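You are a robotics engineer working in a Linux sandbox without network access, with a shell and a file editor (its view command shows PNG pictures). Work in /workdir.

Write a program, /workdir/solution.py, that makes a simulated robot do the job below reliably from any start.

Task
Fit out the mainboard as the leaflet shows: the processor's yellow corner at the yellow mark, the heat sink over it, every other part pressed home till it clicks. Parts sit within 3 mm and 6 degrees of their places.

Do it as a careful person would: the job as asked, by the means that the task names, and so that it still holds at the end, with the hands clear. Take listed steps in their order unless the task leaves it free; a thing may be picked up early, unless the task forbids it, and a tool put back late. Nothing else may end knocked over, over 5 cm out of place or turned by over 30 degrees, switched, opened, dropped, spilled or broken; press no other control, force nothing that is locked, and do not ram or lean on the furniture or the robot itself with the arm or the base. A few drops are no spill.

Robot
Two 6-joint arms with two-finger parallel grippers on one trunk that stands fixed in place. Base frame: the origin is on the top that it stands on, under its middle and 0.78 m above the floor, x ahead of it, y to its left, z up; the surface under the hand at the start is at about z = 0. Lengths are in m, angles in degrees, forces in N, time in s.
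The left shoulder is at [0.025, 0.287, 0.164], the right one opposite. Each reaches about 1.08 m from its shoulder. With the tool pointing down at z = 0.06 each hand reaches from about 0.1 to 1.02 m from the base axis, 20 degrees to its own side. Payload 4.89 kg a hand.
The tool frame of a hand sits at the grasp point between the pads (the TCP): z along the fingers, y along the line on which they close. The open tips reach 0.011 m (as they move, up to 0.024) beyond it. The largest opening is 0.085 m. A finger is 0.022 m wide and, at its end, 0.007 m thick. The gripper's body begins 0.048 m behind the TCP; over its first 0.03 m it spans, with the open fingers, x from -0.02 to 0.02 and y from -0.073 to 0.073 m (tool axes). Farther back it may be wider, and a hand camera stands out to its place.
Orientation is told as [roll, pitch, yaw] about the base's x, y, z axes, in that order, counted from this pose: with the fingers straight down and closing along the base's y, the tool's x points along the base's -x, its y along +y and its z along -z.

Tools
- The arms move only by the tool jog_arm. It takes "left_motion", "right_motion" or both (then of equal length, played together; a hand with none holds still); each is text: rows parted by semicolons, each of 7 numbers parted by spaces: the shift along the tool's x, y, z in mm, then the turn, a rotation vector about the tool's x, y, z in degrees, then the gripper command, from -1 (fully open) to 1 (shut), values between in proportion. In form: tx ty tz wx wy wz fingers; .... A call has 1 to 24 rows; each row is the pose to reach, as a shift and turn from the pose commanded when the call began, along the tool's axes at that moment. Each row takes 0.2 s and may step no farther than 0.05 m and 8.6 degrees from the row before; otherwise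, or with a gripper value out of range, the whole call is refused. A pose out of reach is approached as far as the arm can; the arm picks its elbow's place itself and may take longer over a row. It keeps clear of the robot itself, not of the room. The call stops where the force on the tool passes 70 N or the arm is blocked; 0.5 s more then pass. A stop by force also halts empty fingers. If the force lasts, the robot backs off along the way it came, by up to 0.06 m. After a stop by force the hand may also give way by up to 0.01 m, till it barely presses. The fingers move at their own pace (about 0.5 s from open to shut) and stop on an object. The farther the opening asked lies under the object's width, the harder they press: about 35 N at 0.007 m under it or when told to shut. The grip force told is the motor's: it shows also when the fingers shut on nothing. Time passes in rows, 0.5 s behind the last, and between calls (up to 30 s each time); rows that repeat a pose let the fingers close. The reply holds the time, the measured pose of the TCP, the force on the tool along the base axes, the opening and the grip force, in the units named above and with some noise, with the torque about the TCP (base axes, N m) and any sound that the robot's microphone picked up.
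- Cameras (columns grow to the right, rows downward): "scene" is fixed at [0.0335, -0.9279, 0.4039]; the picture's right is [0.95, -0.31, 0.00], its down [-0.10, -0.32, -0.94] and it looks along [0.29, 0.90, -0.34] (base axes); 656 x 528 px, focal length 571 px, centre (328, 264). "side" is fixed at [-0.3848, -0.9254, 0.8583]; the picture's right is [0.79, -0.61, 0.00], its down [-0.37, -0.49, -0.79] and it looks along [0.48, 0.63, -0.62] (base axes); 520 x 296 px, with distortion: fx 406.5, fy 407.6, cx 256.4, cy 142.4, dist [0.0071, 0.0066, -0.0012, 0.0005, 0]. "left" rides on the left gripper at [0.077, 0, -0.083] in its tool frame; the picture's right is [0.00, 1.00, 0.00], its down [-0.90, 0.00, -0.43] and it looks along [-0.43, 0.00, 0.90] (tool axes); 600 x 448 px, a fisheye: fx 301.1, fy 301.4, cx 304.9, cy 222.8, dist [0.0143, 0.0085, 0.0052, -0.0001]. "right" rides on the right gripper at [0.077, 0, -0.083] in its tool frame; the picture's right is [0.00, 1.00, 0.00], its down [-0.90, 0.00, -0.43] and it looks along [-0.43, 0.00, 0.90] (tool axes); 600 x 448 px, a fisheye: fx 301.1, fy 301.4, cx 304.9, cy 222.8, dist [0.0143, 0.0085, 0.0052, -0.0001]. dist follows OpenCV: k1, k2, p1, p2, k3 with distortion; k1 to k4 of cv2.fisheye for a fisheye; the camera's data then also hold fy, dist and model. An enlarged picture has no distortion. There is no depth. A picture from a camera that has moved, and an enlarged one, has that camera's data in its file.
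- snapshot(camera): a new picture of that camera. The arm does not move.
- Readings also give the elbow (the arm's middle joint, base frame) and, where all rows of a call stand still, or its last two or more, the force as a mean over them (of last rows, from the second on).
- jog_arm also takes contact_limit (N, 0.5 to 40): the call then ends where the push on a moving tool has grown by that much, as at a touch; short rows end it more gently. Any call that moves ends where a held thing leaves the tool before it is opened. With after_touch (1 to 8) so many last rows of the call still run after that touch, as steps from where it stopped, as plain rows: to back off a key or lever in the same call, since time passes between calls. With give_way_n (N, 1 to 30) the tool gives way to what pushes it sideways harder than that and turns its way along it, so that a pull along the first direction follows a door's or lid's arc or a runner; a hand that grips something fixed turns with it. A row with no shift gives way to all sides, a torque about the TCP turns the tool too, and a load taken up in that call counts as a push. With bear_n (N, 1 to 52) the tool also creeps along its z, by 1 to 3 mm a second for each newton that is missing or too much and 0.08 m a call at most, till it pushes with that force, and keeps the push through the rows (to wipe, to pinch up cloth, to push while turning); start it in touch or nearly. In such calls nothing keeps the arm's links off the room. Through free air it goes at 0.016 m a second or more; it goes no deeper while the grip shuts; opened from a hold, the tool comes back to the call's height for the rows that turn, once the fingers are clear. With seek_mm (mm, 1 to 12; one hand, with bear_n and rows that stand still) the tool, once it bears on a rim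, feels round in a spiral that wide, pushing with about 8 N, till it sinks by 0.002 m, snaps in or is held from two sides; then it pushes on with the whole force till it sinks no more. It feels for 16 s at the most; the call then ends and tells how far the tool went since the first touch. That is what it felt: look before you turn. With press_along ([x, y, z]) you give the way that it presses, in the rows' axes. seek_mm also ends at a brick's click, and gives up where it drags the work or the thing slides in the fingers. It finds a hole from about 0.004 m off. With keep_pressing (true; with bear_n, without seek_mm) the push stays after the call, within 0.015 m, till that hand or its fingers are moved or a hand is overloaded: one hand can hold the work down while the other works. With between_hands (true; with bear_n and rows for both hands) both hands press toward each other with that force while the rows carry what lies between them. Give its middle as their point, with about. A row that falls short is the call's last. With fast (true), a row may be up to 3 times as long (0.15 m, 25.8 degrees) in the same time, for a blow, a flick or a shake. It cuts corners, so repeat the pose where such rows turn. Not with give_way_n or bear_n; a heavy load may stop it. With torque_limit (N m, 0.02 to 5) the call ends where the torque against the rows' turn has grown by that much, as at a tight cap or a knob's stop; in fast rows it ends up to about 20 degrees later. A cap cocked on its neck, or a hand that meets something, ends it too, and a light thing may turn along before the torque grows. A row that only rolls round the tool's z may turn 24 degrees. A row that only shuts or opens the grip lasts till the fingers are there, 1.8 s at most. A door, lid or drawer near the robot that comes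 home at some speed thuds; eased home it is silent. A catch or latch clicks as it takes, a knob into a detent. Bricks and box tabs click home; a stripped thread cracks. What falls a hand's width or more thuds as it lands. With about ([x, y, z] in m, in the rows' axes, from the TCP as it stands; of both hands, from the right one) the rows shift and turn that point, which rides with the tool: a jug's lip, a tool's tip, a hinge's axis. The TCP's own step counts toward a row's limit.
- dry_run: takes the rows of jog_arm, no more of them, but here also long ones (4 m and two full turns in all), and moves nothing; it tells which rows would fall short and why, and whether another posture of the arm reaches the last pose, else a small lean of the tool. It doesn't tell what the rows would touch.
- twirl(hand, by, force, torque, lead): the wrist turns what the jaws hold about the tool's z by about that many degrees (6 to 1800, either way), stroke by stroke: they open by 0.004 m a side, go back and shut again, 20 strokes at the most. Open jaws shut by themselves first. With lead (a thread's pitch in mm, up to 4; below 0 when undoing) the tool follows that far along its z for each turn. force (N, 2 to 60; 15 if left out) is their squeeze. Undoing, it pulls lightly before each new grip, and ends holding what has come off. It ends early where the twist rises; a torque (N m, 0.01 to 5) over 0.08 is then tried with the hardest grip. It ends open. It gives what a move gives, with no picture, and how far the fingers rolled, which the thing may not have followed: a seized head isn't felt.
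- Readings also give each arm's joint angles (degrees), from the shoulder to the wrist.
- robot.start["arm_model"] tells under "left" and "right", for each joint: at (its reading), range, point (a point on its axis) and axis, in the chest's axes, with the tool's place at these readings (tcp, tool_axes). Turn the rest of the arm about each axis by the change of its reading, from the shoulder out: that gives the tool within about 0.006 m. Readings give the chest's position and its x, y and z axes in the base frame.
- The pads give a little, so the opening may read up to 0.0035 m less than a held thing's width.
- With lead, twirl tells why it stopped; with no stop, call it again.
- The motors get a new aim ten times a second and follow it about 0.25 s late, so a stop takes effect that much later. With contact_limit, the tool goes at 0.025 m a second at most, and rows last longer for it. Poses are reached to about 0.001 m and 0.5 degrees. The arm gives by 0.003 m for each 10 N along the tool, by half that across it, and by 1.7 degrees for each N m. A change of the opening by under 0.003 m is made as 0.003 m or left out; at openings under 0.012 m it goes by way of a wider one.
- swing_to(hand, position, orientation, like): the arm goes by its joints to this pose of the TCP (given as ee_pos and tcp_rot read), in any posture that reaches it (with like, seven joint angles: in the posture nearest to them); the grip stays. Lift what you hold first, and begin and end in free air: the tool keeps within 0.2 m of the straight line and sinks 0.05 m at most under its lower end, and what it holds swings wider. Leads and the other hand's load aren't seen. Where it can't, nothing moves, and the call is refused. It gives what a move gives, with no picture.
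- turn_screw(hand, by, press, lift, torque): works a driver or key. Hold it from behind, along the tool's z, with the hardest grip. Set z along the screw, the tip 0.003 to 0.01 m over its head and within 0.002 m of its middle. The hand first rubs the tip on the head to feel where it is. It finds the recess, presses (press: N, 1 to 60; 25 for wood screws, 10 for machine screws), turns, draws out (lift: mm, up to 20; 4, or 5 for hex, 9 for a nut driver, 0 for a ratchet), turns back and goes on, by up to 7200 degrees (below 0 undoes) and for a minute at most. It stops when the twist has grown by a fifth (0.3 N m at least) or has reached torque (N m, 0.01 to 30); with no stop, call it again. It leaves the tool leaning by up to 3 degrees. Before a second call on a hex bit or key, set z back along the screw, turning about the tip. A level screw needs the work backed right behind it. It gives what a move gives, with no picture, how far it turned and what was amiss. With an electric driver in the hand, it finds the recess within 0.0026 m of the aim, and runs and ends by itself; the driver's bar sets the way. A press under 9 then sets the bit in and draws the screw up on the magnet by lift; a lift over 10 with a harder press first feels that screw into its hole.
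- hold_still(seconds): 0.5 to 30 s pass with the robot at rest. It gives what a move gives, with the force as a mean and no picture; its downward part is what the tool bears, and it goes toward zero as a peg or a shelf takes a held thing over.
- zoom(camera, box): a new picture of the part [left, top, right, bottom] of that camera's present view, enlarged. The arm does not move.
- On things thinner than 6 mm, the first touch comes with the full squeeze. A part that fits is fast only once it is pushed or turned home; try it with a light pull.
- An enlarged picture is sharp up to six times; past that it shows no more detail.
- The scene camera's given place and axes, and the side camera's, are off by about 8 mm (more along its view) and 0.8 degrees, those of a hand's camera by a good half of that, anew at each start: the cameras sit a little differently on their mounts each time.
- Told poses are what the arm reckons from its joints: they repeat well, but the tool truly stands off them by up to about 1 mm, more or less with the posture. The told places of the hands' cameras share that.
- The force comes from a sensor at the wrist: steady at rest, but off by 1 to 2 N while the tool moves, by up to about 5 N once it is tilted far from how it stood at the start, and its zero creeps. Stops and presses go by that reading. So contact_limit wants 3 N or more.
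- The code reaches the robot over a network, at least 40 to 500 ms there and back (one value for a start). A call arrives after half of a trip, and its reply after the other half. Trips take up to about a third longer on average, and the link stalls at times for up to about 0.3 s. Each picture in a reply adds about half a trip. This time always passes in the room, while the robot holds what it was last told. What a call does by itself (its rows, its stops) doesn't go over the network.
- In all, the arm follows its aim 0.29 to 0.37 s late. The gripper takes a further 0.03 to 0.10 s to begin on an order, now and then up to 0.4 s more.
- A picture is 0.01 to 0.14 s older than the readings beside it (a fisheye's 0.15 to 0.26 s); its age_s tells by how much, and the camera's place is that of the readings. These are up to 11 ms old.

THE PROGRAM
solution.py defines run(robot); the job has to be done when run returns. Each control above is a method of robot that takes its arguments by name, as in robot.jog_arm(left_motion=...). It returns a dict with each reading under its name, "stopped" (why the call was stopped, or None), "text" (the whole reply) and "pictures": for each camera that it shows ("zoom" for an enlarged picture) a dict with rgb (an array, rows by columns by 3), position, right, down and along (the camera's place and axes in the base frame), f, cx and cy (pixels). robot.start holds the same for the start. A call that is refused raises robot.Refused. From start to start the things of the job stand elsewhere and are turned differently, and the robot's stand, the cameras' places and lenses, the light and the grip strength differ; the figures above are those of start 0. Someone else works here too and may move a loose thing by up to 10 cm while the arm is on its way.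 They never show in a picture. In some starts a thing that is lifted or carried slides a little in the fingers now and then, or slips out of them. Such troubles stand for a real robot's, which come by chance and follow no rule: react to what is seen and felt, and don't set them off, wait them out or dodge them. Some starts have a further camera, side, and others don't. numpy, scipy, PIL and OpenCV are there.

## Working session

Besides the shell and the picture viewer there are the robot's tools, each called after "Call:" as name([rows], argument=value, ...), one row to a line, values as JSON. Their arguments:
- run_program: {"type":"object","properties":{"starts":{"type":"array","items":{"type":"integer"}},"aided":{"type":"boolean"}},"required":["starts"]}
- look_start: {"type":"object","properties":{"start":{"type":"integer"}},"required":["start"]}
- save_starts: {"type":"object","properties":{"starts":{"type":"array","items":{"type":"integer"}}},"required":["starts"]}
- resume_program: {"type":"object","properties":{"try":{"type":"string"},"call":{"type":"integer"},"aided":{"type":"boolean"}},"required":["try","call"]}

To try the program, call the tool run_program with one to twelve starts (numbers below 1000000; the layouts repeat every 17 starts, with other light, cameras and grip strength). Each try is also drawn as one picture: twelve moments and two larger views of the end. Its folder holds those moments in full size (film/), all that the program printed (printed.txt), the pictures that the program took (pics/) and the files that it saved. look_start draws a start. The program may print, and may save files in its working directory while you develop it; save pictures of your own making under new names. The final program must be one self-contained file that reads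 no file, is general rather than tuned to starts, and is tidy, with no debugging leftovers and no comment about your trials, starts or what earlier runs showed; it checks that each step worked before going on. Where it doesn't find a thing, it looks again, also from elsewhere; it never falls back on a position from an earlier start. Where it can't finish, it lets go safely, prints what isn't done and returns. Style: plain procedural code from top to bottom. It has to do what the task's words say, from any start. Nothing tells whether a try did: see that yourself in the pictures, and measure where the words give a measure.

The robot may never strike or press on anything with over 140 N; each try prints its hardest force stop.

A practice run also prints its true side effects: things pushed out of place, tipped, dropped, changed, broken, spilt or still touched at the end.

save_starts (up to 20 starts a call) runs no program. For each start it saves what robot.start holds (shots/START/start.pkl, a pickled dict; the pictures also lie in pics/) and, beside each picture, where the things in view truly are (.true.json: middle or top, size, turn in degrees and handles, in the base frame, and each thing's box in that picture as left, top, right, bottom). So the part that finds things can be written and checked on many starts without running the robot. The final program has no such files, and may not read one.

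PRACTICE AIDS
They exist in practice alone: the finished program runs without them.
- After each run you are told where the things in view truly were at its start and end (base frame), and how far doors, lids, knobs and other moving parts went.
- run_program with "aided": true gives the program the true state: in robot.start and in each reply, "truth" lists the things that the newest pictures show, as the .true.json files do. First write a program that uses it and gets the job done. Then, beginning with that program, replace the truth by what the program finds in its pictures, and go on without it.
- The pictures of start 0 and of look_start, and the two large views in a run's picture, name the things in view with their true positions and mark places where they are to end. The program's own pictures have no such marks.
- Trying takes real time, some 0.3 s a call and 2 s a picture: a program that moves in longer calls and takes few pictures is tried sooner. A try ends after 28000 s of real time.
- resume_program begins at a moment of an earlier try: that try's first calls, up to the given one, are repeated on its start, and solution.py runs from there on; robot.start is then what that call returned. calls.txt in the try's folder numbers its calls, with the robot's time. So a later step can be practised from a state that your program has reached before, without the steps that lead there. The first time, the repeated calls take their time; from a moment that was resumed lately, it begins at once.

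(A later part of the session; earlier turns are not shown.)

```bash
cd /workdir && cat src/d_things.py src/e_move.py src/f_look.py
```

```text
# ---------------------------------------------------------------- what the things look like
# A part's frame has its origin in the middle of what it rests on when it is fitted, and z up.
# The board's frame has its origin on the bench under the processor's socket, x toward the regulators' seats.

QUARTERS = [turn(EZ, 90 * n) for n in range(4)]
HALVES = QUARTERS[::2]
CORNERS = [(x, y) for x in (-1, 1) for y in (-1, 1)]


def moved(pose, pieces):
    return [apply(pose, piece) for piece in pieces]


def finned(length, width, height, count):
    return [block(0, 0, length, width, 0, 2.4)] + [block(0, y, length, 1.5, 2.4, height)
                                                   for y in np.linspace(0.75 - width / 2, width / 2 - 0.75, count)]


def plate(x, y, length, width):
    return np.vstack([block(x, y, length, width, 0, 7), block(x, y, length - 2, width - 2, 7, 8)])


def well(x, y, length, width, foot, top, wall, chamfer=1.5):
    """Four walls round a hole, with a chamfer at its mouth."""
    a, b = length / 2, width / 2
    cut = [(0, foot), (0, top), (wall - chamfer, top), (wall, top - chamfer), (wall, foot)]
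    return ([np.array([[x + u, y + s * (b - v), z] for u in (-a, a) for v, z in cut]) for s in (-1, 1)]
            + [np.array([[x + s * (a - v), y + u, z] for u in (wall - b, b - wall) for v, z in cut]) for s in (-1, 1)])


def corner_guides(x, y, length, width, foot, top, leg, wall):
    return [box(x + u * length / 2, x + u * (length / 2 - p), y + v * width / 2, y + v * (width / 2 - q), foot, top)
            for u, v in CORNERS for p, q in ((leg, wall), (wall, leg))]


def bounds(pieces):
    return [solid(*np.c_[piece.min(axis=0), piece.max(axis=0)].ravel()) for piece in pieces]


def kind(pieces, solids=None, **more):
    shape = make_shape(pieces, max(0.8, np.ptp(np.vstack(pieces), axis=0).max() / 90))
    low, high = shape["corners"].min(axis=0), shape["corners"].max(axis=0)
    return dict(shape=shape, solids=np.array(bounds(pieces) if solids is None else solids), middle=(low + high) / 2,
                size=high - low, radius=np.linalg.norm(high - low) / 2, **more)


def card_kind(tab, rear, front, top, cooler):
    """Its gold tab, its plate, its bracket, its cooler and its connector."""
    return kind([box(-0.8, 0.8, -tab / 2, tab / 2, 0, 9), box(-0.8, 0.8, rear, front, 9, top),
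                 box(-15, 2.6, front, front + 2, 5.8, top + 12), box(-11, -0.8, -cooler / 2, cooler / 2, 17, top - 4.2),
                 box(-12.6, -0.8, front - 16, front, 19.7, 36)], top=top, front=front)


MEMORY_ROWS = (-66, -88, 66, 88)
CAPACITORS = [(-57, y) for y in range(-42, 43, 12)] + [(-140, -50), (-140, 10), (-120, 20), (-120, 30)]
CELL_CLIPS = [piece for n in range(4) for piece in
              moved(shift(-129, -26) @ turn(EZ, 45 + 90 * n), [box(10.4, 13.2, -2.5, 2.5, 12, 20)])]
SEAT_GUIDES = (corner_guides(0, 0, 44.2, 44.2, 17, 20, 10, 2.5) + corner_guides(-115, -80, 39, 39, 12, 18, 7, 2)
               + corner_guides(65, -26, 19.1, 47.1, 12, 18, 7, 2) + corner_guides(65, 26, 19.1, 47.1, 12, 18, 7, 2))
BOARD_FITTINGS = ([block(0, 0, 44.2, 44.2, 12, 16.8), block(-115, -80, 31, 30, 12, 14)]
                  + [block(65, y, 11, 38, 12, 14) for y in (-26, 26)]
                  + [block(-78, y, 6, 7, 12, 24) for y in MEMORY_ROWS]
                  + [cone(2.5, 2.5, 12, 32, 0, y, 12) for y in (-40, 40)] + [cone(8.5, 8.5, 12, 17, -129, -26)])
BOARD_WELLS = ([(40 * u, 40 * v, 10, 10, 12, 21.4, 2.65) for u, v in CORNERS] + [(-91, -46, 11.6, 11.6, 12, 19, 3.05)]
               + [(-5, y, 139.6, 7.7, 12, 21, 2.8) for y in MEMORY_ROWS]
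               + [(-95, 47, 8.2, 91, 12, 22, 3), (-135, 72, 8.2, 41, 12, 22, 3)])
HOLDER_WELLS = [(19, -4, 8.2, 91, 8, 16.5, 3), (-19, 10, 8.2, 41, 8, 16.5, 3)]
RACK_WELLS = [(0, y, 139.6, 7.7, 8, 16, 2.8) for y in (-40.5, -13.5, 13.5, 40.5)]
TRAY_WELLS = [(100, y, 11.4, 11.4, 8, 17.2, 3.35) for y in (4, -32, -68, -104)] + [(100, -143.8, 12.1, 12.1, 8, 14.6, 3.27)]


def fixture_kind(pieces, wells, more_solids=()):
    return kind(pieces + [piece for row in wells for piece in well(*row)],
                bounds(pieces) + [post(*row[:4], row[5]) for row in wells] + list(more_solids))


KINDS = {
    "processor": kind([block(0, 0, 37.5, 37.5, 0, 1.2), block(0, 0, 36.4, 29, 1.2, 4.4),
                       prism([(-17.5, 13.5), (-6, 13.5), (-17.5, 2)], 4.4, 4.5)]),
    "regulator heat sink": kind(finned(14, 42, 24, 11), [post(0, 0, 14, 42, 24)]),
    "chipset heat sink": kind(finned(34, 34, 18, 9), [post(0, 0, 34, 34, 18)]),
    "beeper": kind([cone(7, 7, 0, 11.2), cone(7, 6.2, 11.2, 12), cone(4.55, 4.55, 12, 12.05), cone(2.4, 2.4, -4.5, 0),
                    cone(1.6, 2.4, -5.5, -4.5)], [post(0, 0, 14, 14, 12), post(0, 0, 4.8, 4.8, 0, -5.5)]),
    "coin cell": kind([cone(10, 10, 0, 3.2)]),
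    "memory stick": kind([block(0, 0, 133, 1.3, 0, 9), box(-66.5, -46.3, -2.6, 2.6, 9, 35.6), box(-46.3, 66.5, -2.6, 2.6, 9, 35.6)]
                         + [block(12 * n - 35.7, 0, 2.1, 4, 35.6, 35.7) for n in range(8)],
                         [post(0, 0, 133, 1.3, 9), post(0, 0, 133, 5.2, 35.6, 9)]),
    "round heat sink": kind([prism([(u * p, v * q) for u, v in CORNERS for p, q in ((48, 43), (46.5, 46.5), (43, 48))], 0, 3),
                             block(0, 0, 55.8, 55.8, 27, 30), cone(12, 12, 30, 30.1)]
                            + corner_guides(0, 0, 55.8, 55.8, 30, 35, 12, 2.4)
                            + [cone(2.9, 2.9, 3, 3.05, x, y, 12) for x in (-40, 0, 40) for y in (-40, 40)],
                            [post(0, 0, 96, 96, 3), post(0, 0, 55.8, 55.8, 30)]
                            + bounds(corner_guides(0, 0, 55.8, 55.8, 30, 35, 12, 2.4))),
    "push pin": kind([cone(7, 7, 10, 23.2), cone(7, 6.2, 23.2, 24), cone(5.5, 7, 8, 10), cone(5.5, 5.5, 0, 8),
                      cone(2, 2, -7, 0), cone(1.1, 2, -8.5, -7)],
                     [post(0, 0, 14, 14, 24), post(0, 0, 4, 4, 0, -8.5)]),
    "fan": kind([block(0, 0, 50, 50, 0, 15), cone(23, 23, 15, 15.05), cone(9, 9, 15, 15.1)], [post(0, 0, 50, 50, 15)]),
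    "blue card": card_kind(84, -68.3, 78.3, 58, 67.4),
    "yellow card": card_kind(34, -35.8, 53, 54, 24.2),
    "board": fixture_kind([box(-162, 92, -138, 154, 0, 8)] + BOARD_FITTINGS + SEAT_GUIDES + CELL_CLIPS
                          + [block(0, 0, 34, 34, 16.8, 17), cone(4, 4, 17, 17.1, -129, -26, 12),
                             prism([(-34, 34), (-18, 34), (-34, 18)], 12, 12.8)], BOARD_WELLS,
                          [solid(-150, 80, -114, 130, 0, 12), solid(-64, 73, 108, 132, 0, 38),
                           solid(-66, -12, -115, -104, 0, 27), *[post(x, y, 7, 7, 22) for x, y in CAPACITORS],
                           *[post(-5, y, 140, 7, 21) for y in (-99, -77, 77, 99)],
                           *[post(x, y, 26, 26, 17) for x in (-144, 74) for y in (-109, 125)]]),
    "tray": fixture_kind([plate(45.5, -68, 155, 200)], TRAY_WELLS, [post(0, 0, 28, 28, 14.8), post(0, -58, 14, 14, 14.8)]),
    "rack": fixture_kind([plate(0, 0, 156, 112)], RACK_WELLS),
    "holder": fixture_kind([plate(0, 0, 80, 176)], HOLDER_WELLS),
    "leaflet": kind([box(0, 192, -208, 208, 0, 1.5), apply(turn(EY, 26), box(0, 1.5, -208, 208, 0, 315))],
                    [*carried(turn(EY, 25), solid(0, 16, -208, 208, 0, 325)), solid(0, 192, -208, 208, 0, 2),
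                     solid(100, 192, -170, 170, 0, 200)]),
}
ROOM = np.array([solid(-150, 1200, -1500, 1200, -50, 0), solid(-45, 45, -45, 45, 0, 130, 10), solid(-90, -90, 0, 0, 0, 450, 45),
                 solid(800, 1500, -1500, 1200, 0, 700)])
NEXT_STATION = np.array([solid(150, 800, -1500, -585, 0, 130), solid(520, 800, -1500, -640, 0, 300)])  # y from the board
LEAFLET_ZONE = carried(shift(530) @ turn(EY, 24), solid(0, 250, -350, 350, 0, 335))  # kept clear of till it is found

things = {}  # by name: kind, pose, and whether it is fitted


def solids_of(name):
    return carried(things[name]["pose"], KINDS[things[name]["kind"]]["solids"])


def middle_of(name):
    return apply(things[name]["pose"], KINDS[things[name]["kind"]]["middle"])


def arm_solids(hand, q, working_end):
    tool, links = arm_at(hand, q)
    return np.vstack([links, carried(tool, HAND_BODY), carried(tool, working_end)])


def in_hand(name):
    return any(load and load[0] == name for load in held.values())


def on_bench(but=()):
    """The solids of the arms' feet and of all things that aren't in a hand."""
    return np.vstack([FOOT] + [solids_of(name) for name in things if name not in but and not in_hand(name)])


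def standing_about(but=()):
    """All solids that an arm has to keep clear of, apart from the arms."""
    next_station = carried(shift(y=things["board"]["pose"][1, 3] if "board" in things else 0), NEXT_STATION)
    return np.vstack([ROOM, next_station, grown(FOOT, OWN_ROOM), on_bench(but)] + [LEAFLET_ZONE] * ("leaflet" not in things))


# ---------------------------------------------------------------- getting about

LOW_THINGS = np.array([solid(-150, 1200, -1500, 1200, -50, 30)])  # where things may lie that haven't been seen
ASIDE, BEHIND = np.array([-60, -18, 95, 77, 90]), np.array([-162, 5, 65, 70, 90])  # postures of a waiting arm


def arm_room(hand, tool, around):
    """By how much the arm keeps clear of these solids, of itself and of its joints' ends; below 0 where it doesn't."""
    q = joints_for(hand, tool)
    if q is None:
        return -99.0
    links, body = arm_at(hand, q)[1], carried(tool, HAND_BODY)
    outer = np.vstack([body, carried(tool, finger_solids(WIDEST, WIDEST)), links[4:]])
    return min(gap(body, around) - 5, gap(links[2:], around) - 12, gap(body, links[3:5]) - 5,
               gap(outer, np.vstack([links[:2], FOOT])) - OWN_ROOM, 2 * np.abs(q[:, None] - JOINT_RANGE).min() - 8)


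def working_end(hand):
    """The fingers and what they hold, as solids in the tool's frame."""
    fingers = finger_solids(*sorted((opening_of(hand), max(opening_of(hand), opening_asked[hand]))))
    if held[hand]:
        return np.vstack([fingers, carried(held[hand][1], KINDS[things[held[hand][0]]["kind"]]["solids"])])
    return fingers


def sweep(hand, start, goal, straight):
    """Poses from start to goal along which the joints turn evenly: on a straight line, or round the arm's base."""
    first, last = joints_for(hand, start), joints_for(hand, goal)
    if first is None or last is None:
        return None
    base = apply(MIRROR[hand], SHOULDER)
    a, b = start[:3, 3] - base, goal[:3, 3] - base
    poses = []
    for share in np.linspace(0, 1, 61):
        pose = arm_at(hand, first + share * (last - first))[0]
        way = a + share * (b - a)
        if not straight:
            way[:2] = (pose[:3, 3] - base)[:2]
        pose[:3, 3] = base + way
        poses.append(pose)
    return poses


def paced(poses, stride):
    """Rows along this path that start and end gently."""
    steps = [to_step(inverse(a) @ b) for a, b in zip(poses, poses[1:])]
    run = np.cumsum([0] + [max(np.linalg.norm(s[:3]) / stride, np.linalg.norm(s[3:]) / 7.5) + 1e-9 for s in steps])
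    marks = np.linspace(0, run[-1], int(run[-1]) + 2)[1:-1] if run[-1] < 2 else np.linspace(0.5, run[-1] - 0.5, int(run[-1]) + 1)
    places = np.interp(marks, run, np.arange(len(poses)))
    return [between(poses[int(n)], poses[int(n) + 1], n % 1) for n in places] + [poses[-1]]


def path_is_clear(hand, poses, around):
    """The working end may begin and end close to things, but has to keep well clear of them on the way."""
    end = working_end(hand)
    own = np.vstack([around, LOW_THINGS])
    at_ends = [gap(carried(pose, end), own) for pose in (poses[0], poses[-1])]
    least = min(0.0, *(arm_room(hand, pose, around) - 0.5 for pose in (poses[0], poses[-1])))
    joints = [joints_for(hand, pose) for pose in poses]
    if any(q is None for q in joints) or np.abs(np.diff(joints, axis=0)).max() > 25:
        return False
    for pose, q in zip(poses, joints):
        if arm_room(hand, pose, around) < least:
            return False
        need = min(12, *(room - 0.5 + 0.3 * np.linalg.norm((pose - at)[:2, 3])
                         for room, at in zip(at_ends, (poses[0], poses[-1]))))
        if gap(carried(pose, end), np.vstack([own, arm_at(hand, q)[1][:2]])) < need:
            return False
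    return True


def leg(hand, start, goal, around, before=()):
    """Rows that follow those before from one pose up, across and down to another, as low as is safe; else None."""
    for height in (0, 70, 100, 140, 190, 260, 340, 420):
        if height == 0 or height > min(start[2, 3], goal[2, 3]):
            up, over = (shift(z=max(0, height - pose[2, 3])) @ pose for pose in (start, goal))
            for straight in (True, False):
                across = sweep(hand, up, over, straight)
                poses = [start, *line(start, up), *across[1:-1], over, *line(over, goal)] if across else None
                if poses and path_is_clear(hand, [start] + paced(poses, 15), around):
                    rows = [*before, *paced(poses, 30 if held[hand] else 45)]
                    if robot_agrees(hand, rows):
                        return rows
    return None


def route(hand, goal):
    """Rows that lead the tool to the goal, if need be by way of a posture with the arm drawn in."""
    other = arm_solids(OTHER[hand], joints_of(OTHER[hand]), working_end(OTHER[hand]))
    start, around = aim_of(hand), np.vstack([standing_about(), grown(other, OWN_ROOM)])
    if arm_room(hand, goal, around) < -3:
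        return None
    rows, last = leg(hand, start, goal, around), joints_for(hand, goal)
    for swing, wrist in ((10, last[5]), (last[0], last[5]), (-30, joints_of(hand)[5]), (35, 0)):
        if rows is None:
            via = arm_at(hand, [swing, -18, 103, 85, 90, wrist])[0]
            first = leg(hand, start, via, around)
            rows = first and leg(hand, via, goal, around, first)
    return rows


def is_across(hand, pose):
    """Whether this is well on the other arm's side."""
    return (MIRROR[hand] @ pose)[1, 3] > 200


def is_parked(hand, posture):
    return np.abs(joints_of(hand)[:5] - posture).max() < 6


def park(hand, posture):
    """Swings an arm out of the other one's way."""
    if not (held[hand] or is_parked(hand, BEHIND) or is_parked(hand, posture)):
        jog(hand, route(hand, arm_at(hand, [*posture, np.clip(joints_of(hand)[5], -90, 90)])[0]) or [])


def travel(hand, goal, onward=()):
    """Takes the tool through free air to a goal from which it can go on to these poses. Gives why it didn't, or None."""
    if now.get("hand") != hand or is_across(hand, goal):
        park(OTHER[hand], BEHIND if is_across(hand, goal) else ASIDE)
        now["hand"] = hand
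    for _ in range(2):
        rows = route(hand, goal)
        if rows and (not onward or robot_agrees(hand, [*rows, *onward])):
            return jog(hand, rows)
        if is_parked(OTHER[hand], BEHIND):
            break
        park(OTHER[hand], BEHIND)
    return "no way there"


def all_round(hand, but=()):
    """All that this hand has to keep clear of, when the other arm is as far out of its way as it gets."""
    return np.vstack([standing_about(but), grown(arm_at(OTHER[hand], [*BEHIND, 0])[1], OWN_ROOM)])


# ---------------------------------------------------------------- looking with a hand's camera

CAMERA = frame([77, 0, -83], EY, np.array([-0.4292, 0, 0.9033]))  # in the tool's frame, as drawn
mount = dict(left=CAMERA, right=CAMERA)  # how each camera truly sits


def zoom(hand, points):
    """An enlarged picture that takes in these points."""
    lens, tool = now["robot"].start["pictures"][hand], tool_of(hand)
    wide = dict(pose=tool @ mount[hand], f=np.array([lens["f"], lens["fy"]]),
                centre=np.array([lens["cx"], lens["cy"]]), dist=list(lens["dist"]))
    pixels, size = project(wide, points), np.array(lens["rgb"].shape[1::-1])
    half = np.clip(np.ptp(pixels, axis=0).max() / 2, 30, size.min() / 2)
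    middle = np.clip((pixels.min(axis=0) + pixels.max(axis=0)) / 2, half, size - half)
    picture = call("zoom", camera=hand, box=[float(n) for n in (*(middle - half), *(middle + half))])["pictures"]["zoom"]
    return dict(rgb=picture["rgb"], pose=wide["pose"], f=picture["f"], centre=np.array([picture["cx"], picture["cy"]]) - 0.5,
                hand=hand, tool=tool, opening=opening_of(hand), subject=points, covers=[],
                arms=np.vstack([arm_at(side, joints_of(side))[1] for side in HANDS]))


def ball(centre, radius):
    return centre + radius * np.vstack([np.eye(3), -np.eye(3)])


def with_covers(view, name):
    """Notes in the view what may stand in front of this thing."""
    load = held[view["hand"]]
    own = finger_solids(view["opening"], view["opening"])
    if load and load[0] != name:
        own = np.vstack([own, carried(load[1], KINDS[things[load[0]]["kind"]]["solids"])])
    view["covers"] = np.vstack([on_bench([name]), carried(view["tool"], own)])
    return view


def fit_thing(name, views, slack, axes, starts=(), favour=0.65, reaches=(2.0, 1.2, 0.7, 0.5)):
    """Fits a thing to these views, from its known pose on and, with less favour, from these others.

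    Gives the best pose and its score.
    """
    shape, views = KINDS[things[name]["kind"]]["shape"], [with_covers(view, name) for view in views]
    fits = [fit_edges(shape, start, views, slack, reaches, axes) for start in (things[name]["pose"], *starts)]
    return fits[np.argmax([score * (favour if number else 1) for number, (_, score) in enumerate(fits)])]


def round_about(pose, by=2.5):
    return [shift(*apply(quarter, by * EX)) @ pose for quarter in QUARTERS]


def aimed_at(centre, distance, slant, azimuth):
    """The tool's pose when its camera looks at this point from there."""
    side = turn(EZ, azimuth)
    toward = (side @ turn(EY, slant))[:3, 2]
    return frame(centre + distance * toward, -side[:3, 1], -toward) @ inverse(CAMERA)


def viewpoint(hand, points, distance, name=None, unlike=(), slants=(25, 5, 45)):
    """The nearest pose of the tool from which the camera sees these points, from another side than those given."""
    centre, start = points.mean(axis=0), joints_of(hand)
    around, options = all_round(hand), []
    covers = on_bench([name])
    for slant in slants:
        for azimuth in range(0, 360, 20):
            tool = aimed_at(centre, distance, slant, azimuth)
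            q, toward = joints_for(hand, tool), apply(tool, CAMERA[:3, 3]) - centre
            if q is not None and all(angle_between(toward, other) > 28 for other in unlike):
                options.append((np.abs(q - start).max() + 3 * abs(slant - slants[0]), tool))
    best = (np.inf, None)
    for effort, tool in sorted(options, key=lambda option: option[0]):
        if effort < best[0] and gap(carried(tool, working_end(hand)), around) > 12 and arm_room(hand, tool, around) > 14:
            eye, own = apply(tool, CAMERA[:3, 3]), arm_at(hand, joints_for(hand, tool))[1][:2]
            effort += 300 * behind(np.vstack([covers, own]), points, eye).mean()
            best = min(best, (effort, tool), key=lambda option: option[0])
    return best[1]


def look_round(hand, points, name=None, count=2, nearest=155):
    """Enlarged pictures of these points from several sides."""
    centre = points.mean(axis=0)
    radius = np.linalg.norm(points - centre, axis=1).max()
    views, sides = [], []
    for _ in range(count + 2):
        tools = (viewpoint(hand, points, distance + radius, name, sides) for distance in nearest + np.array([0, 65, 165]))
        tool = next((tool for tool in tools if tool is not None), None)
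        if tool is None or len(views) == count:
            break
        sides.append(apply(tool, CAMERA[:3, 3]) - centre)
        opening_asked[hand] = WIDEST
        if travel(hand, tool) is None:
            views.append(zoom(hand, ball(centre, 1.15 * radius + 10)))
    return views


def outline_of(name):
    """The corners of the box round a thing, drawn in a little."""
    form = KINDS[things[name]["kind"]]
    return apply(things[name]["pose"], form["middle"] + 0.45 * form["size"] * box(-1, 1, -1, 1, -1, 1))
```

```bash
cd /workdir && cat src/g_plan.py; cat dbg.py
```

```text
# ---------------------------------------------------------------- how each part is taken and where it goes

SPINS = [turn(EZ, degrees) for degrees in range(0, 360, 15)]
ALL_ROUND = range(-180, 180, 15)


def pinches(centre, closing, width, face, tilts, depths, offsets=(0,), up=EZ, drawback=0.0):
    """Ways to take a part by two opposite faces, each with a cost that falls as more of the face is under the pads.

    face gives their half sizes, across and up. The tool is tilted about the line on which it closes;
    its tips go past the centre by a depth, and it stands beside it by an offset.
    """
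    axes = frame(np.array(centre, float), np.cross(closing, up), up)
    grid = np.linspace(-0.95, 0.95, 20)
    points = np.array([[u * face[0], 0, v * face[1]] for u in grid for v in grid])
    found = []
    for tilt in tilts:
        way = turn(EY, tilt) @ DOWN
        across, ahead = points @ way[:3, 0], points @ way[:3, 2]
        for depth in depths:
            for offset in offsets:
                inset = np.minimum(11 - np.abs(across - offset), depth - ahead)
                area = 4 * face[0] * face[1] * np.clip(inset / 1.5, 0, 1).mean()
                cost = drawback + 15 / np.sqrt(area + 1e-3) + 0.04 * abs(offset)
                found += [dict(pose=axes @ way @ shift(offset, 0, depth - tip_ahead(width)) @ side, width=width, cost=cost,
                               way=(int(np.argmax(closing)), tilt, n)) for n, side in enumerate(HALVES)
                          if area > min(14, 2 * face[0] * face[1])]
    return found


def card_pinches(name):
    front, top = KINDS[name]["front"], KINDS[name]["top"]
    return (pinches((0, 0, top - 1.5), EX, 3, (30, 1.5), (0,), (1.3,))
            + pinches((-6.2, front + 1, top + 6), EY, 2, (8.8, 6), range(-180, 180, 10), range(0, 8), range(-9, 10), drawback=3)
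            + pinches((0, 0, top / 2), EZ, top, (10, 0.8), (0, 180), (1.5, 2.5, 5, 8), up=EX, drawback=3))


STEPS = (0, -3, 3, -5, 5, -7, 7, -9, 9)
# turns: how the part may be turned and still be the same. entry: how far over its seat it begins to meet it.
# clicks: whether it has to be pressed home. stands: where it can be stood up, if not on the bench.
# short: how far over its seat it is let go, to be pressed home afterwards. lean: how far the tool may lean at its seat.
HANDLING = {
    "processor": dict(turns=[np.eye(4)], entry=3, clicks=False,
                      stands=("tray", [shift(z=14.8) @ quarter for quarter in QUARTERS]),
                      grasps=pinches((0, 0, 2.2), EX, 37.5, (15, 2.2), (0,), (1.9, 1.2))
                      + pinches((0, 0, 2.2), EX, 37.5, (15, 2.2), ALL_ROUND, (-4, -2, 0, 1.2, 3), STEPS, drawback=1)),
    "regulator heat sink": dict(turns=HALVES, entry=4, clicks=True,
                                grasps=pinches((0, 0, 13), EX, 14, (20, 11), (0, -15, 15), (3, 0, -3))
                                + pinches((0, 0, 12), EX, 14, (20, 11), range(30, 331, 15), (-10, -5, 0), drawback=0.5)
                                + pinches((0, 0, 12), EY, 42, (7, 12), ALL_ROUND, (-3, 0, 3, 5), STEPS, drawback=0.3)),
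    "chipset heat sink": dict(turns=HALVES, entry=4, clicks=True,
                              grasps=[grasp for closing in (EY, EX) for grasp in
                                      pinches((0, 0, 9), closing, 34, (17, 9), ALL_ROUND, (-2, 1, 4), (0, -5, 5))]),
    "beeper": dict(turns=SPINS, entry=5.5, clicks=True,
                   stands=("tray", [shift(*TRAY_WELLS[4][:2], 14.6)]),
                   grasps=pinches((0, 0, 6), EY, 14, (2.5, 6), ALL_ROUND, (2, 3, 4, 5), STEPS)
                   + pinches((0, 0, 3.25), EZ, 17.5, (4, 4), (0, -15, 15), (4,), up=EX, drawback=2)),
    "coin cell": dict(turns=SPINS, entry=3.5, clicks=True, short=5.5, stands=("tray", [shift(0, -58, 14.8)]),
                      grasps=pinches((0, 0, 1.6), EY, 20, (8, 1.6), (0,), (2.2,))
                      + pinches((0, 0, 1.6), EY, 20, (8, 1.6), (0,), (1.0, 0.6), drawback=0.5)
                      + pinches((0, 0, 1.6), EY, 20, (3, 1.6), ALL_ROUND, (1, 2, 3, 4), STEPS, drawback=1)),
    "memory stick": dict(turns=[np.eye(4)], entry=7, clicks=True,
                         stands=("rack", [shift(*row[:2], 8.2) @ half for row in RACK_WELLS for half in HALVES]),
                         grasps=pinches((0, 0, 24), EY, 5.2, (55, 11.6), (0, -15, 15), (2, -2), (0, -20, 20, -40, 40))
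                         + [grasp for x in (-52, 0, 52) for grasp in
                            pinches((x, 0, 17.8), EZ, 35.6, (14, 2.6), (0, 180), (1.9, 1.3, 5), up=EY, drawback=1)]),
    "round heat sink": dict(turns=HALVES, entry=12.5, clicks=False,
                            grasps=[grasp for closing in (EX, EY) for grasp in
                                    pinches((0, 0, 28.5), closing, 55.8, (14, 1.5), (0,), (6,))]),
    "push pin": dict(turns=SPINS, entry=8.5, clicks=True,
                     stands=("tray", [shift(*row[:2], 17.2) for row in TRAY_WELLS[:4]]),
                     grasps=pinches((0, 0, 17), EY, 14, (2.5, 7), ALL_ROUND, (2, 3, 4, 5, 6.5), STEPS)
                     + pinches((0, 0, 7.75), EZ, 32.5, (4, 4), (0, -15, 15), (4,), up=EX, drawback=2)),
    "fan": dict(turns=QUARTERS, entry=5, clicks=True,
                grasps=pinches((0, 0, 7.5), EY, 50, (20, 7.5), ALL_ROUND, (-1, 2, 4), (0, -5, 5))),
    "blue card": dict(turns=[np.eye(4)], entry=7.7, clicks=True, short=5.5, lean=72, grasps=card_pinches("blue card"),
                      stands=("holder", [shift(*HOLDER_WELLS[0][:2], 8.2) @ half for half in HALVES])),
    "yellow card": dict(turns=[np.eye(4)], entry=7.7, clicks=True, short=5.5, lean=72, grasps=card_pinches("yellow card"),
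                        stands=("holder", [shift(*HOLDER_WELLS[1][:2], 8.2) @ half for half in HALVES])),
}

# The leaflet's steps in their order: the part, what it goes on, and its place there.
JOB = ([("processor", "board", shift(0, 0, 17))]
       + [("regulator heat sink", "board", shift(65, y, 14)) for y in (26, -26)]
       + [("chipset heat sink", "board", shift(-115, -80, 14)), ("beeper", "board", shift(-91, -46, 19)),
          ("coin cell", "board", shift(-129, -26, 17))]
       + [("memory stick", "board", shift(-5, y, 14.3)) for y in MEMORY_ROWS]
       + [("round heat sink", "board", shift(0, 0, 21.4))]
       + [("push pin", "round heat sink", shift(x, y, 3)) for x, y in ((40, 40), (-40, -40), (40, -40), (-40, 40))]
       + [("fan", "round heat sink", shift(0, 0, 30)),
          ("yellow card", "board", shift(-135, 72, 14.5)), ("blue card", "board", shift(-95, 47, 14.3))])


# ---------------------------------------------------------------- planning a move


def lean_costs(poses, grasp, limit, low_camera):
    """For each pose of a part, what it costs that the tool leans, and that its camera is on the low side."""
    lean = np.degrees(np.arccos(np.clip(-poses[:, 2, :3] @ grasp["pose"][:3, 2], -1, 1)))
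    dip = np.maximum(0, -poses[:, 2, :3] @ grasp["pose"][:3, 0])
    return np.where(lean <= limit, 1.5 * (lean / limit) ** 2 + low_camera * dip, np.inf)


def cheapest_reach(hand, grasp, poses, costs, around, wrist, known, finger_room=0.5):
    """Of these poses of a part, the one at which the hand holds it with most ease: its cost, number and wrist angle."""
    best = (np.inf, None, None)
    fingers = finger_solids(grasp["width"], grasp["width"] + 4)
    for n in np.argsort(costs):
        if costs[n] >= best[0]:
            break
        tool, key = poses[n] @ grasp["pose"], (hand, n, grasp["way"])
        if key not in known:
            passed = (tool, tool @ shift(z=-45), shift(z=25) @ tool)
            known[key] = min(arm_room(hand, pose, around) for pose in passed), joints_for(hand, tool)
        room, q = known[key]
        if room >= 0:
            cost = costs[n] + 0.05 * max(0, 15 - room) + abs(q[5] - wrist) / 500
            room = gap(carried(tool, fingers), around, 4) if cost < best[0] else -99
            if room > finger_room and cost + 0.12 * (4 - room) ** 2 < best[0]:
                best = cost + 0.12 * (4 - room) ** 2, n, q[5]
    return best


def plan_move(name, targets, lean_limit, shunned=(), drawbacks=0.0):
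    """The best hand and grasp to bring a part to one of these poses, or None.

    shunned lists what has failed: hands, hands with ways to grasp, and None for each time that no plan was found;
    then the fingers may brush other things. Gives the hand, the grasp, how the part's frame is turned for it,
    and the target's number.
    """
    if len(targets) == 0:
        return None
    handling, own = HANDLING[things[name]["kind"]], KINDS[things[name]["kind"]]["solids"]
    starts = things[name]["pose"] @ np.array(handling["turns"])
    targets = shift(z=handling.get("short", 0.7)) @ np.array(targets)
    around = {hand: all_round(hand, [name]) for hand in HANDS}
    ways, leans = {grasp["way"]: grasp for grasp in handling["grasps"]}, {}
    for way, grasp in ways.items():
        at_start, at_end = lean_costs(starts, grasp, 62, 0.2), lean_costs(targets, grasp, lean_limit, 1.5) + drawbacks
        leans[way] = at_start.min() + at_end.min(), at_start, at_end
    options = [(grasp["cost"] + 0.8 * (hand != now["hand"]) + 0.3 * shunned.count(hand) + 2.0 * failures, hand, grasp)
               for grasp in handling["grasps"] for hand in HANDS if (failures := shunned.count((hand, grasp["way"]))) < 2]
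    best, known_starts, known_ends = (np.inf, None), {}, {}
    for cost, hand, grasp in sorted(options, key=lambda option: option[0] + leans[option[2]["way"]][0]):
        least, at_start, at_end = leans[grasp["way"]]
        if cost + least >= best[0]:
            break
        if "fits" not in grasp:
            grasp["fits"] = gap(carried(grasp["pose"], finger_solids(grasp["width"] + 2, grasp["width"] + 6)), own, 1) > 0.9
        if not grasp["fits"]:
            continue
        first, start, wrist = cheapest_reach(hand, grasp, starts, at_start, around[hand], joints_of(hand)[5], known_starts,
                                             0.5 - min(2, shunned.count(None)))
        if cost + first + at_end.min() < best[0]:
            second, end, _ = cheapest_reach(hand, grasp, targets, at_end, around[hand], wrist, known_ends)
            if cost + first + second < best[0]:
                best = cost + first + second, (hand, grasp, handling["turns"][start], end)
    return best[1]


def free_spots(name, count=5):
    """Places on the bench with room round them, near the part and the board."""
    radius = KINDS[things[name]["kind"]]["radius"]
    around = standing_about([name])[1:]
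    spots = [np.array([x, y, 0.0]) for x in range(160, 661, 25) for y in range(-480, 481, 25)]
    spots.sort(key=lambda spot: np.linalg.norm(spot - middle_of(name)) + 1.2 * np.linalg.norm(spot - middle_of("board")))
    chosen = []
    for spot in spots:
        if len(chosen) < count and all(np.linalg.norm(spot - other) > 70 for other in chosen):
            if gap(rod(spot, spot + 60 * EZ, radius)[None], around) > 24:
                chosen.append(spot)
    return chosen


def resting_poses(name, attitudes):
    """The part's poses when it is laid on the bench at a free spot, turned in one of these ways."""
    form = KINDS[things[name]["kind"]]
    poses = []
    for spot in free_spots(name):
        for attitude in attitudes:
            centred = attitude @ shift(*-form["middle"])
            lowest = apply(centred, form["shape"]["corners"])[:, 2].min()
            poses += [shift(*spot[:2], -lowest) @ turn(EZ, yaw) @ centred for yaw in range(0, 360, 45)]
    return poses


def placed_on(fixture, places):
    """The poses of these places on a fixture, or on the bench."""
    return (things[fixture]["pose"] if fixture else np.eye(4)) @ np.array(places).reshape(-1, 4, 4)


def free_stands(name):
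    """Where the part can be stood upright: on what, and its poses there."""
    handling, own = HANDLING[things[name]["kind"]], KINDS[things[name]["kind"]]["solids"]
    if "stands" not in handling:
        return None, resting_poses(name, [np.eye(4)])
    fixture, places = handling["stands"]
    if fixture not in things:
        return None, []
    around = standing_about([name, fixture])
    return fixture, [place @ spin for place in places for spin in handling["turns"]
                     if gap(carried(things[fixture]["pose"] @ place, own), around) > 2]


def lying_places(name):
    return None, resting_poses(name, steady_attitudes(name))


def offers_at(meeting, giver, grasp, grasps, around):
    """The grasps by which the other hand can take a part that is held out in this pose, the best first."""
    tool = meeting @ grasp["pose"]
    if tool[2, 2] > -0.2 or arm_room(giver, tool, around) < 15:
        return []
    arm = arm_solids(giver, joints_for(giver, tool), finger_solids(grasp["width"], grasp["width"]))
    around = np.vstack([around, grown(arm, OWN_ROOM)])
    return [offer for offer in sorted(grasps, key=lambda offer: offer["cost"])
            if offer["way"][:2] == (1, 0) and abs((offer["pose"] - grasp["pose"])[0, 3]) > 65
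            and all(arm_room(OTHER[giver], meeting @ offer["pose"] @ shift(z=-back), around) > 15 for back in (0, 45))]


def plan_hand_over(name):
    """A hand and a grasp by which to hold a part out, the part's pose then, and the other hand's grasps; or None."""
    grasps, pose = HANDLING[things[name]["kind"]]["grasps"], things[name]["pose"][None]
    around = standing_about([name])
    meetings = [shift(x, 0, z) @ quarter @ turn(EX, roll) for x, z in ((330, 130), (280, 190))
                for quarter in HALVES + QUARTERS[1::2] for roll in (45, -45)]
    takings = [(grasp["cost"] + cheapest_reach(hand, grasp, pose, lean_costs(pose, grasp, 62, 0), around, 0, {})[0], hand, grasp)
               for hand in HANDS for grasp in grasps if grasp["width"] > 20 and abs(grasp["pose"][0, 3]) > 20]
    for cost, giver, grasp in sorted(takings, key=lambda taking: taking[0] + 2 * is_across(taking[1], pose[0])):
        for meeting in meetings if cost < np.inf else []:
            offers = offers_at(meeting, giver, grasp, grasps, around)
            if offers:
                return giver, grasp, meeting, offers
    return None

# ==== DEV ONLY
import pickle,time,re,os
np.set_printoptions(suppress=True,precision=2,linewidth=200)
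def overlay(view,items,scale=1,gain=1.3):
    im=(255*(view['rgb'][:,:,::-1]/255.)**(1/gain)).astype('u1'); im=cv2.resize(im,None,fx=scale,fy=scale,interpolation=cv2.INTER_CUBIC)
    for it in items:
        shape,pose=it[:2]; col=it[2] if len(it)>2 else (255,0,255)
        for u in project(view,apply(pose,shape['points'][visible_edges(shape,pose,view)])):
            u=(u+.5)*scale-.5; cv2.circle(im,(int(u[0]*16),int(u[1]*16)),12,col,-1,cv2.LINE_AA,4)
    return im
def save(tag,v):
    d={k:x for k,x in v.items() if k not in('edges','tints','rgb')}; d['jpg']=cv2.imencode('.jpg',v['rgb'][:,:,::-1],[1,97])[1]
    d['things']={n:dict(t) for n,t in things.items()}; d['held']=dict(held); d['gains']=dict(gains)
    pickle.dump(d,open(tag+'.pkl','wb'))
def keep(tag,view,items=()):
    save(tag,view); cv2.imwrite(tag+'.jpg',overlay(view,items))
def P(T): return to_step(T)
COUNT=[0]; PLAIN=('mount','fingers','note'); LASTFIND=[None]; SEEN=set()
def log(*a):
    with open('log.txt','a') as f: print(f"[{now['reply']['clock']:.0f}]",*[round(float(x),2) if isinstance(x,float) else x for x in a],file=f)
def short(n): return n.replace(' heat sink','').replace('memory ','').replace('push ','').replace(' ','')
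TRUE={'memory stick':'red memory stick','fan':'processor fan','blue card':'video adapter','yellow card':'network adapter'}
def err(name,T):
    k=NAMES[name]; m=apply(T,KINDS[k]['middle']); tr=now['reply'].get('truth') or []
    if isinstance(tr,dict): tr=tr.get('things',[])
    c=sorted([t for t in tr if t['name']==TRUE.get(k,k)],key=lambda t:np.linalg.norm(np.array(t['centre'])*1000-m))
    return ('TRUE-', (np.array(c[0]['centre'])*1000-m).round(1),'tilt',c[0].get('tilt')) if c else ()
def DEBUG(tag,*a):
    r=now['reply']
    if tag=='save': COUNT[0]+=1; save(f'{COUNT[0]:03d}_{a[0]}',a[1])
    elif tag in PLAIN:
        log(tag,*a)
        if a and isinstance(a[0],str) and a[0] in('DONE','missing'):
            pickle.dump(dict(things=things,mount=mount,gains=gains,fitted=fitted,now={k:v for k,v in now.items() if k not in('robot','reply')},clock=r['clock'],cpu=time.process_time()),open(f'state{len(fitted):02d}.pk','wb'))
    elif tag=='find':
        LASTFIND[0]=sorted([round(float(t[0]),2) for t in a[1]],reverse=True)[:3]
        if LASTFIND[0][0]<.55: log('find',a[0],LASTFIND[0])
    elif tag=='close':
        name,views=a; COUNT[0]+=1; f=f"{COUNT[0]:03d}_close_{short(name)}"; T=things[name]['pose']
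        log(f,len(views),LASTFIND[0],'at',middle_of(name).round(1),'up',T[:3,2],'x',T[:3,0],*err(name,T))
        for k,v in enumerate(views): v['name']=name; keep(f+'abcdef'[k],v,[(KINDS[NAMES[name]]['shape'],T)])
    elif tag=='change':
        v,before,ch=a; COUNT[0]+=1; save(f'{COUNT[0]:03d}_change',v); cv2.imwrite(f'{COUNT[0]:03d}_changeb.jpg',np.hstack([v['rgb'][:,:,::-1]//(2-ch[:,:,None]),before[:,:,::-1]]))
    elif tag=='plan':
        name,plan,fx,places=a
        log('== PLAN',name,*((plan[0],plan[1]['way'],'cost %.2f'%plan[1]['cost'],'to',fx,P(places[plan[3]]).round(0)) if plan else ('NONE',)),'cpu %.0f'%time.process_time())
    elif len(a)==4:
        name,view,pose,score=a; COUNT[0]+=1; f=f"{COUNT[0]:03d}_{tag}_{short(name)}"
        log(f,'moved',P(shift(*-middle_of(name))@pose@inverse(things[name]['pose'])@shift(*middle_of(name))).round(1),'score %.2f'%score,*err(name,pose),*(('before',*err(name,things[name]['pose'])) if tag=='hand' and err(name,pose) else ()))
        for k,v in enumerate(view if isinstance(view,list) else [view]):
            v['name']=name; v['fitted']=pose; keep(f+'ab'[k],v,[(KINDS[things[name]['kind']]['shape'],pose)])
    else:
        hand=a[0]; heard=[l for l in r['text'].split('\n') if l.startswith('heard')]; st=r.get('stopped') or ''
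        st='touch' if 'changed by as much' in st else st[:160]
        log(tag,tool_of(hand)[:3,3].round(1),'F',np.array(r[hand+'_wrist_force']),'w %.1f'%opening_of(hand),*heard,st,P(inverse(a[1])@tool_of(hand)@held[hand][1]).round(1) if len(a)>1 and held[hand] else "")
        if tag in('sought','lost'): log('   TEXT:',' | '.join(l for l in r['text'].split('\n') if not re.match(r'(left_|right_|chest|clock)',l))[:400])
_ra=robot_agrees
def robot_agrees(hand,poses):
    ok=_ra(hand,poses)
    if not ok:
        key=(hand,tuple(poses[-1][:3,3].round(0)),round(now['reply']['clock']))
        if key not in SEEN:
            SEEN.add(key); some=[poses[n] for n in np.unique(np.linspace(0,len(poses)-1,24).round().astype(int))]
            log('disagrees',hand,aim_of(hand)[:3,3].round(0),'->',poses[-1][:3,3].round(0),len(poses),now['robot'].dry_run(**rows_text(hand,some))['text'][22:200])
    return ok
_jog=jog
def jog(hand,poses,opening=None,**o):
    st=_jog(hand,poses,opening,**o); t=now['reply']['text']
    if st and ('contact_limit' not in o and 'bear_n' not in o or 'changed by' not in st and 'bear_n' not in o) or ('heard' in t and 'snap' not in t): log('!! jog',hand,st,[l for l in t.split('\n') if l.startswith('heard')],tool_of(hand)[:3,3].round(0),[l[:200] for l in t.split('\n') if 'short' in l])
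    return st
```

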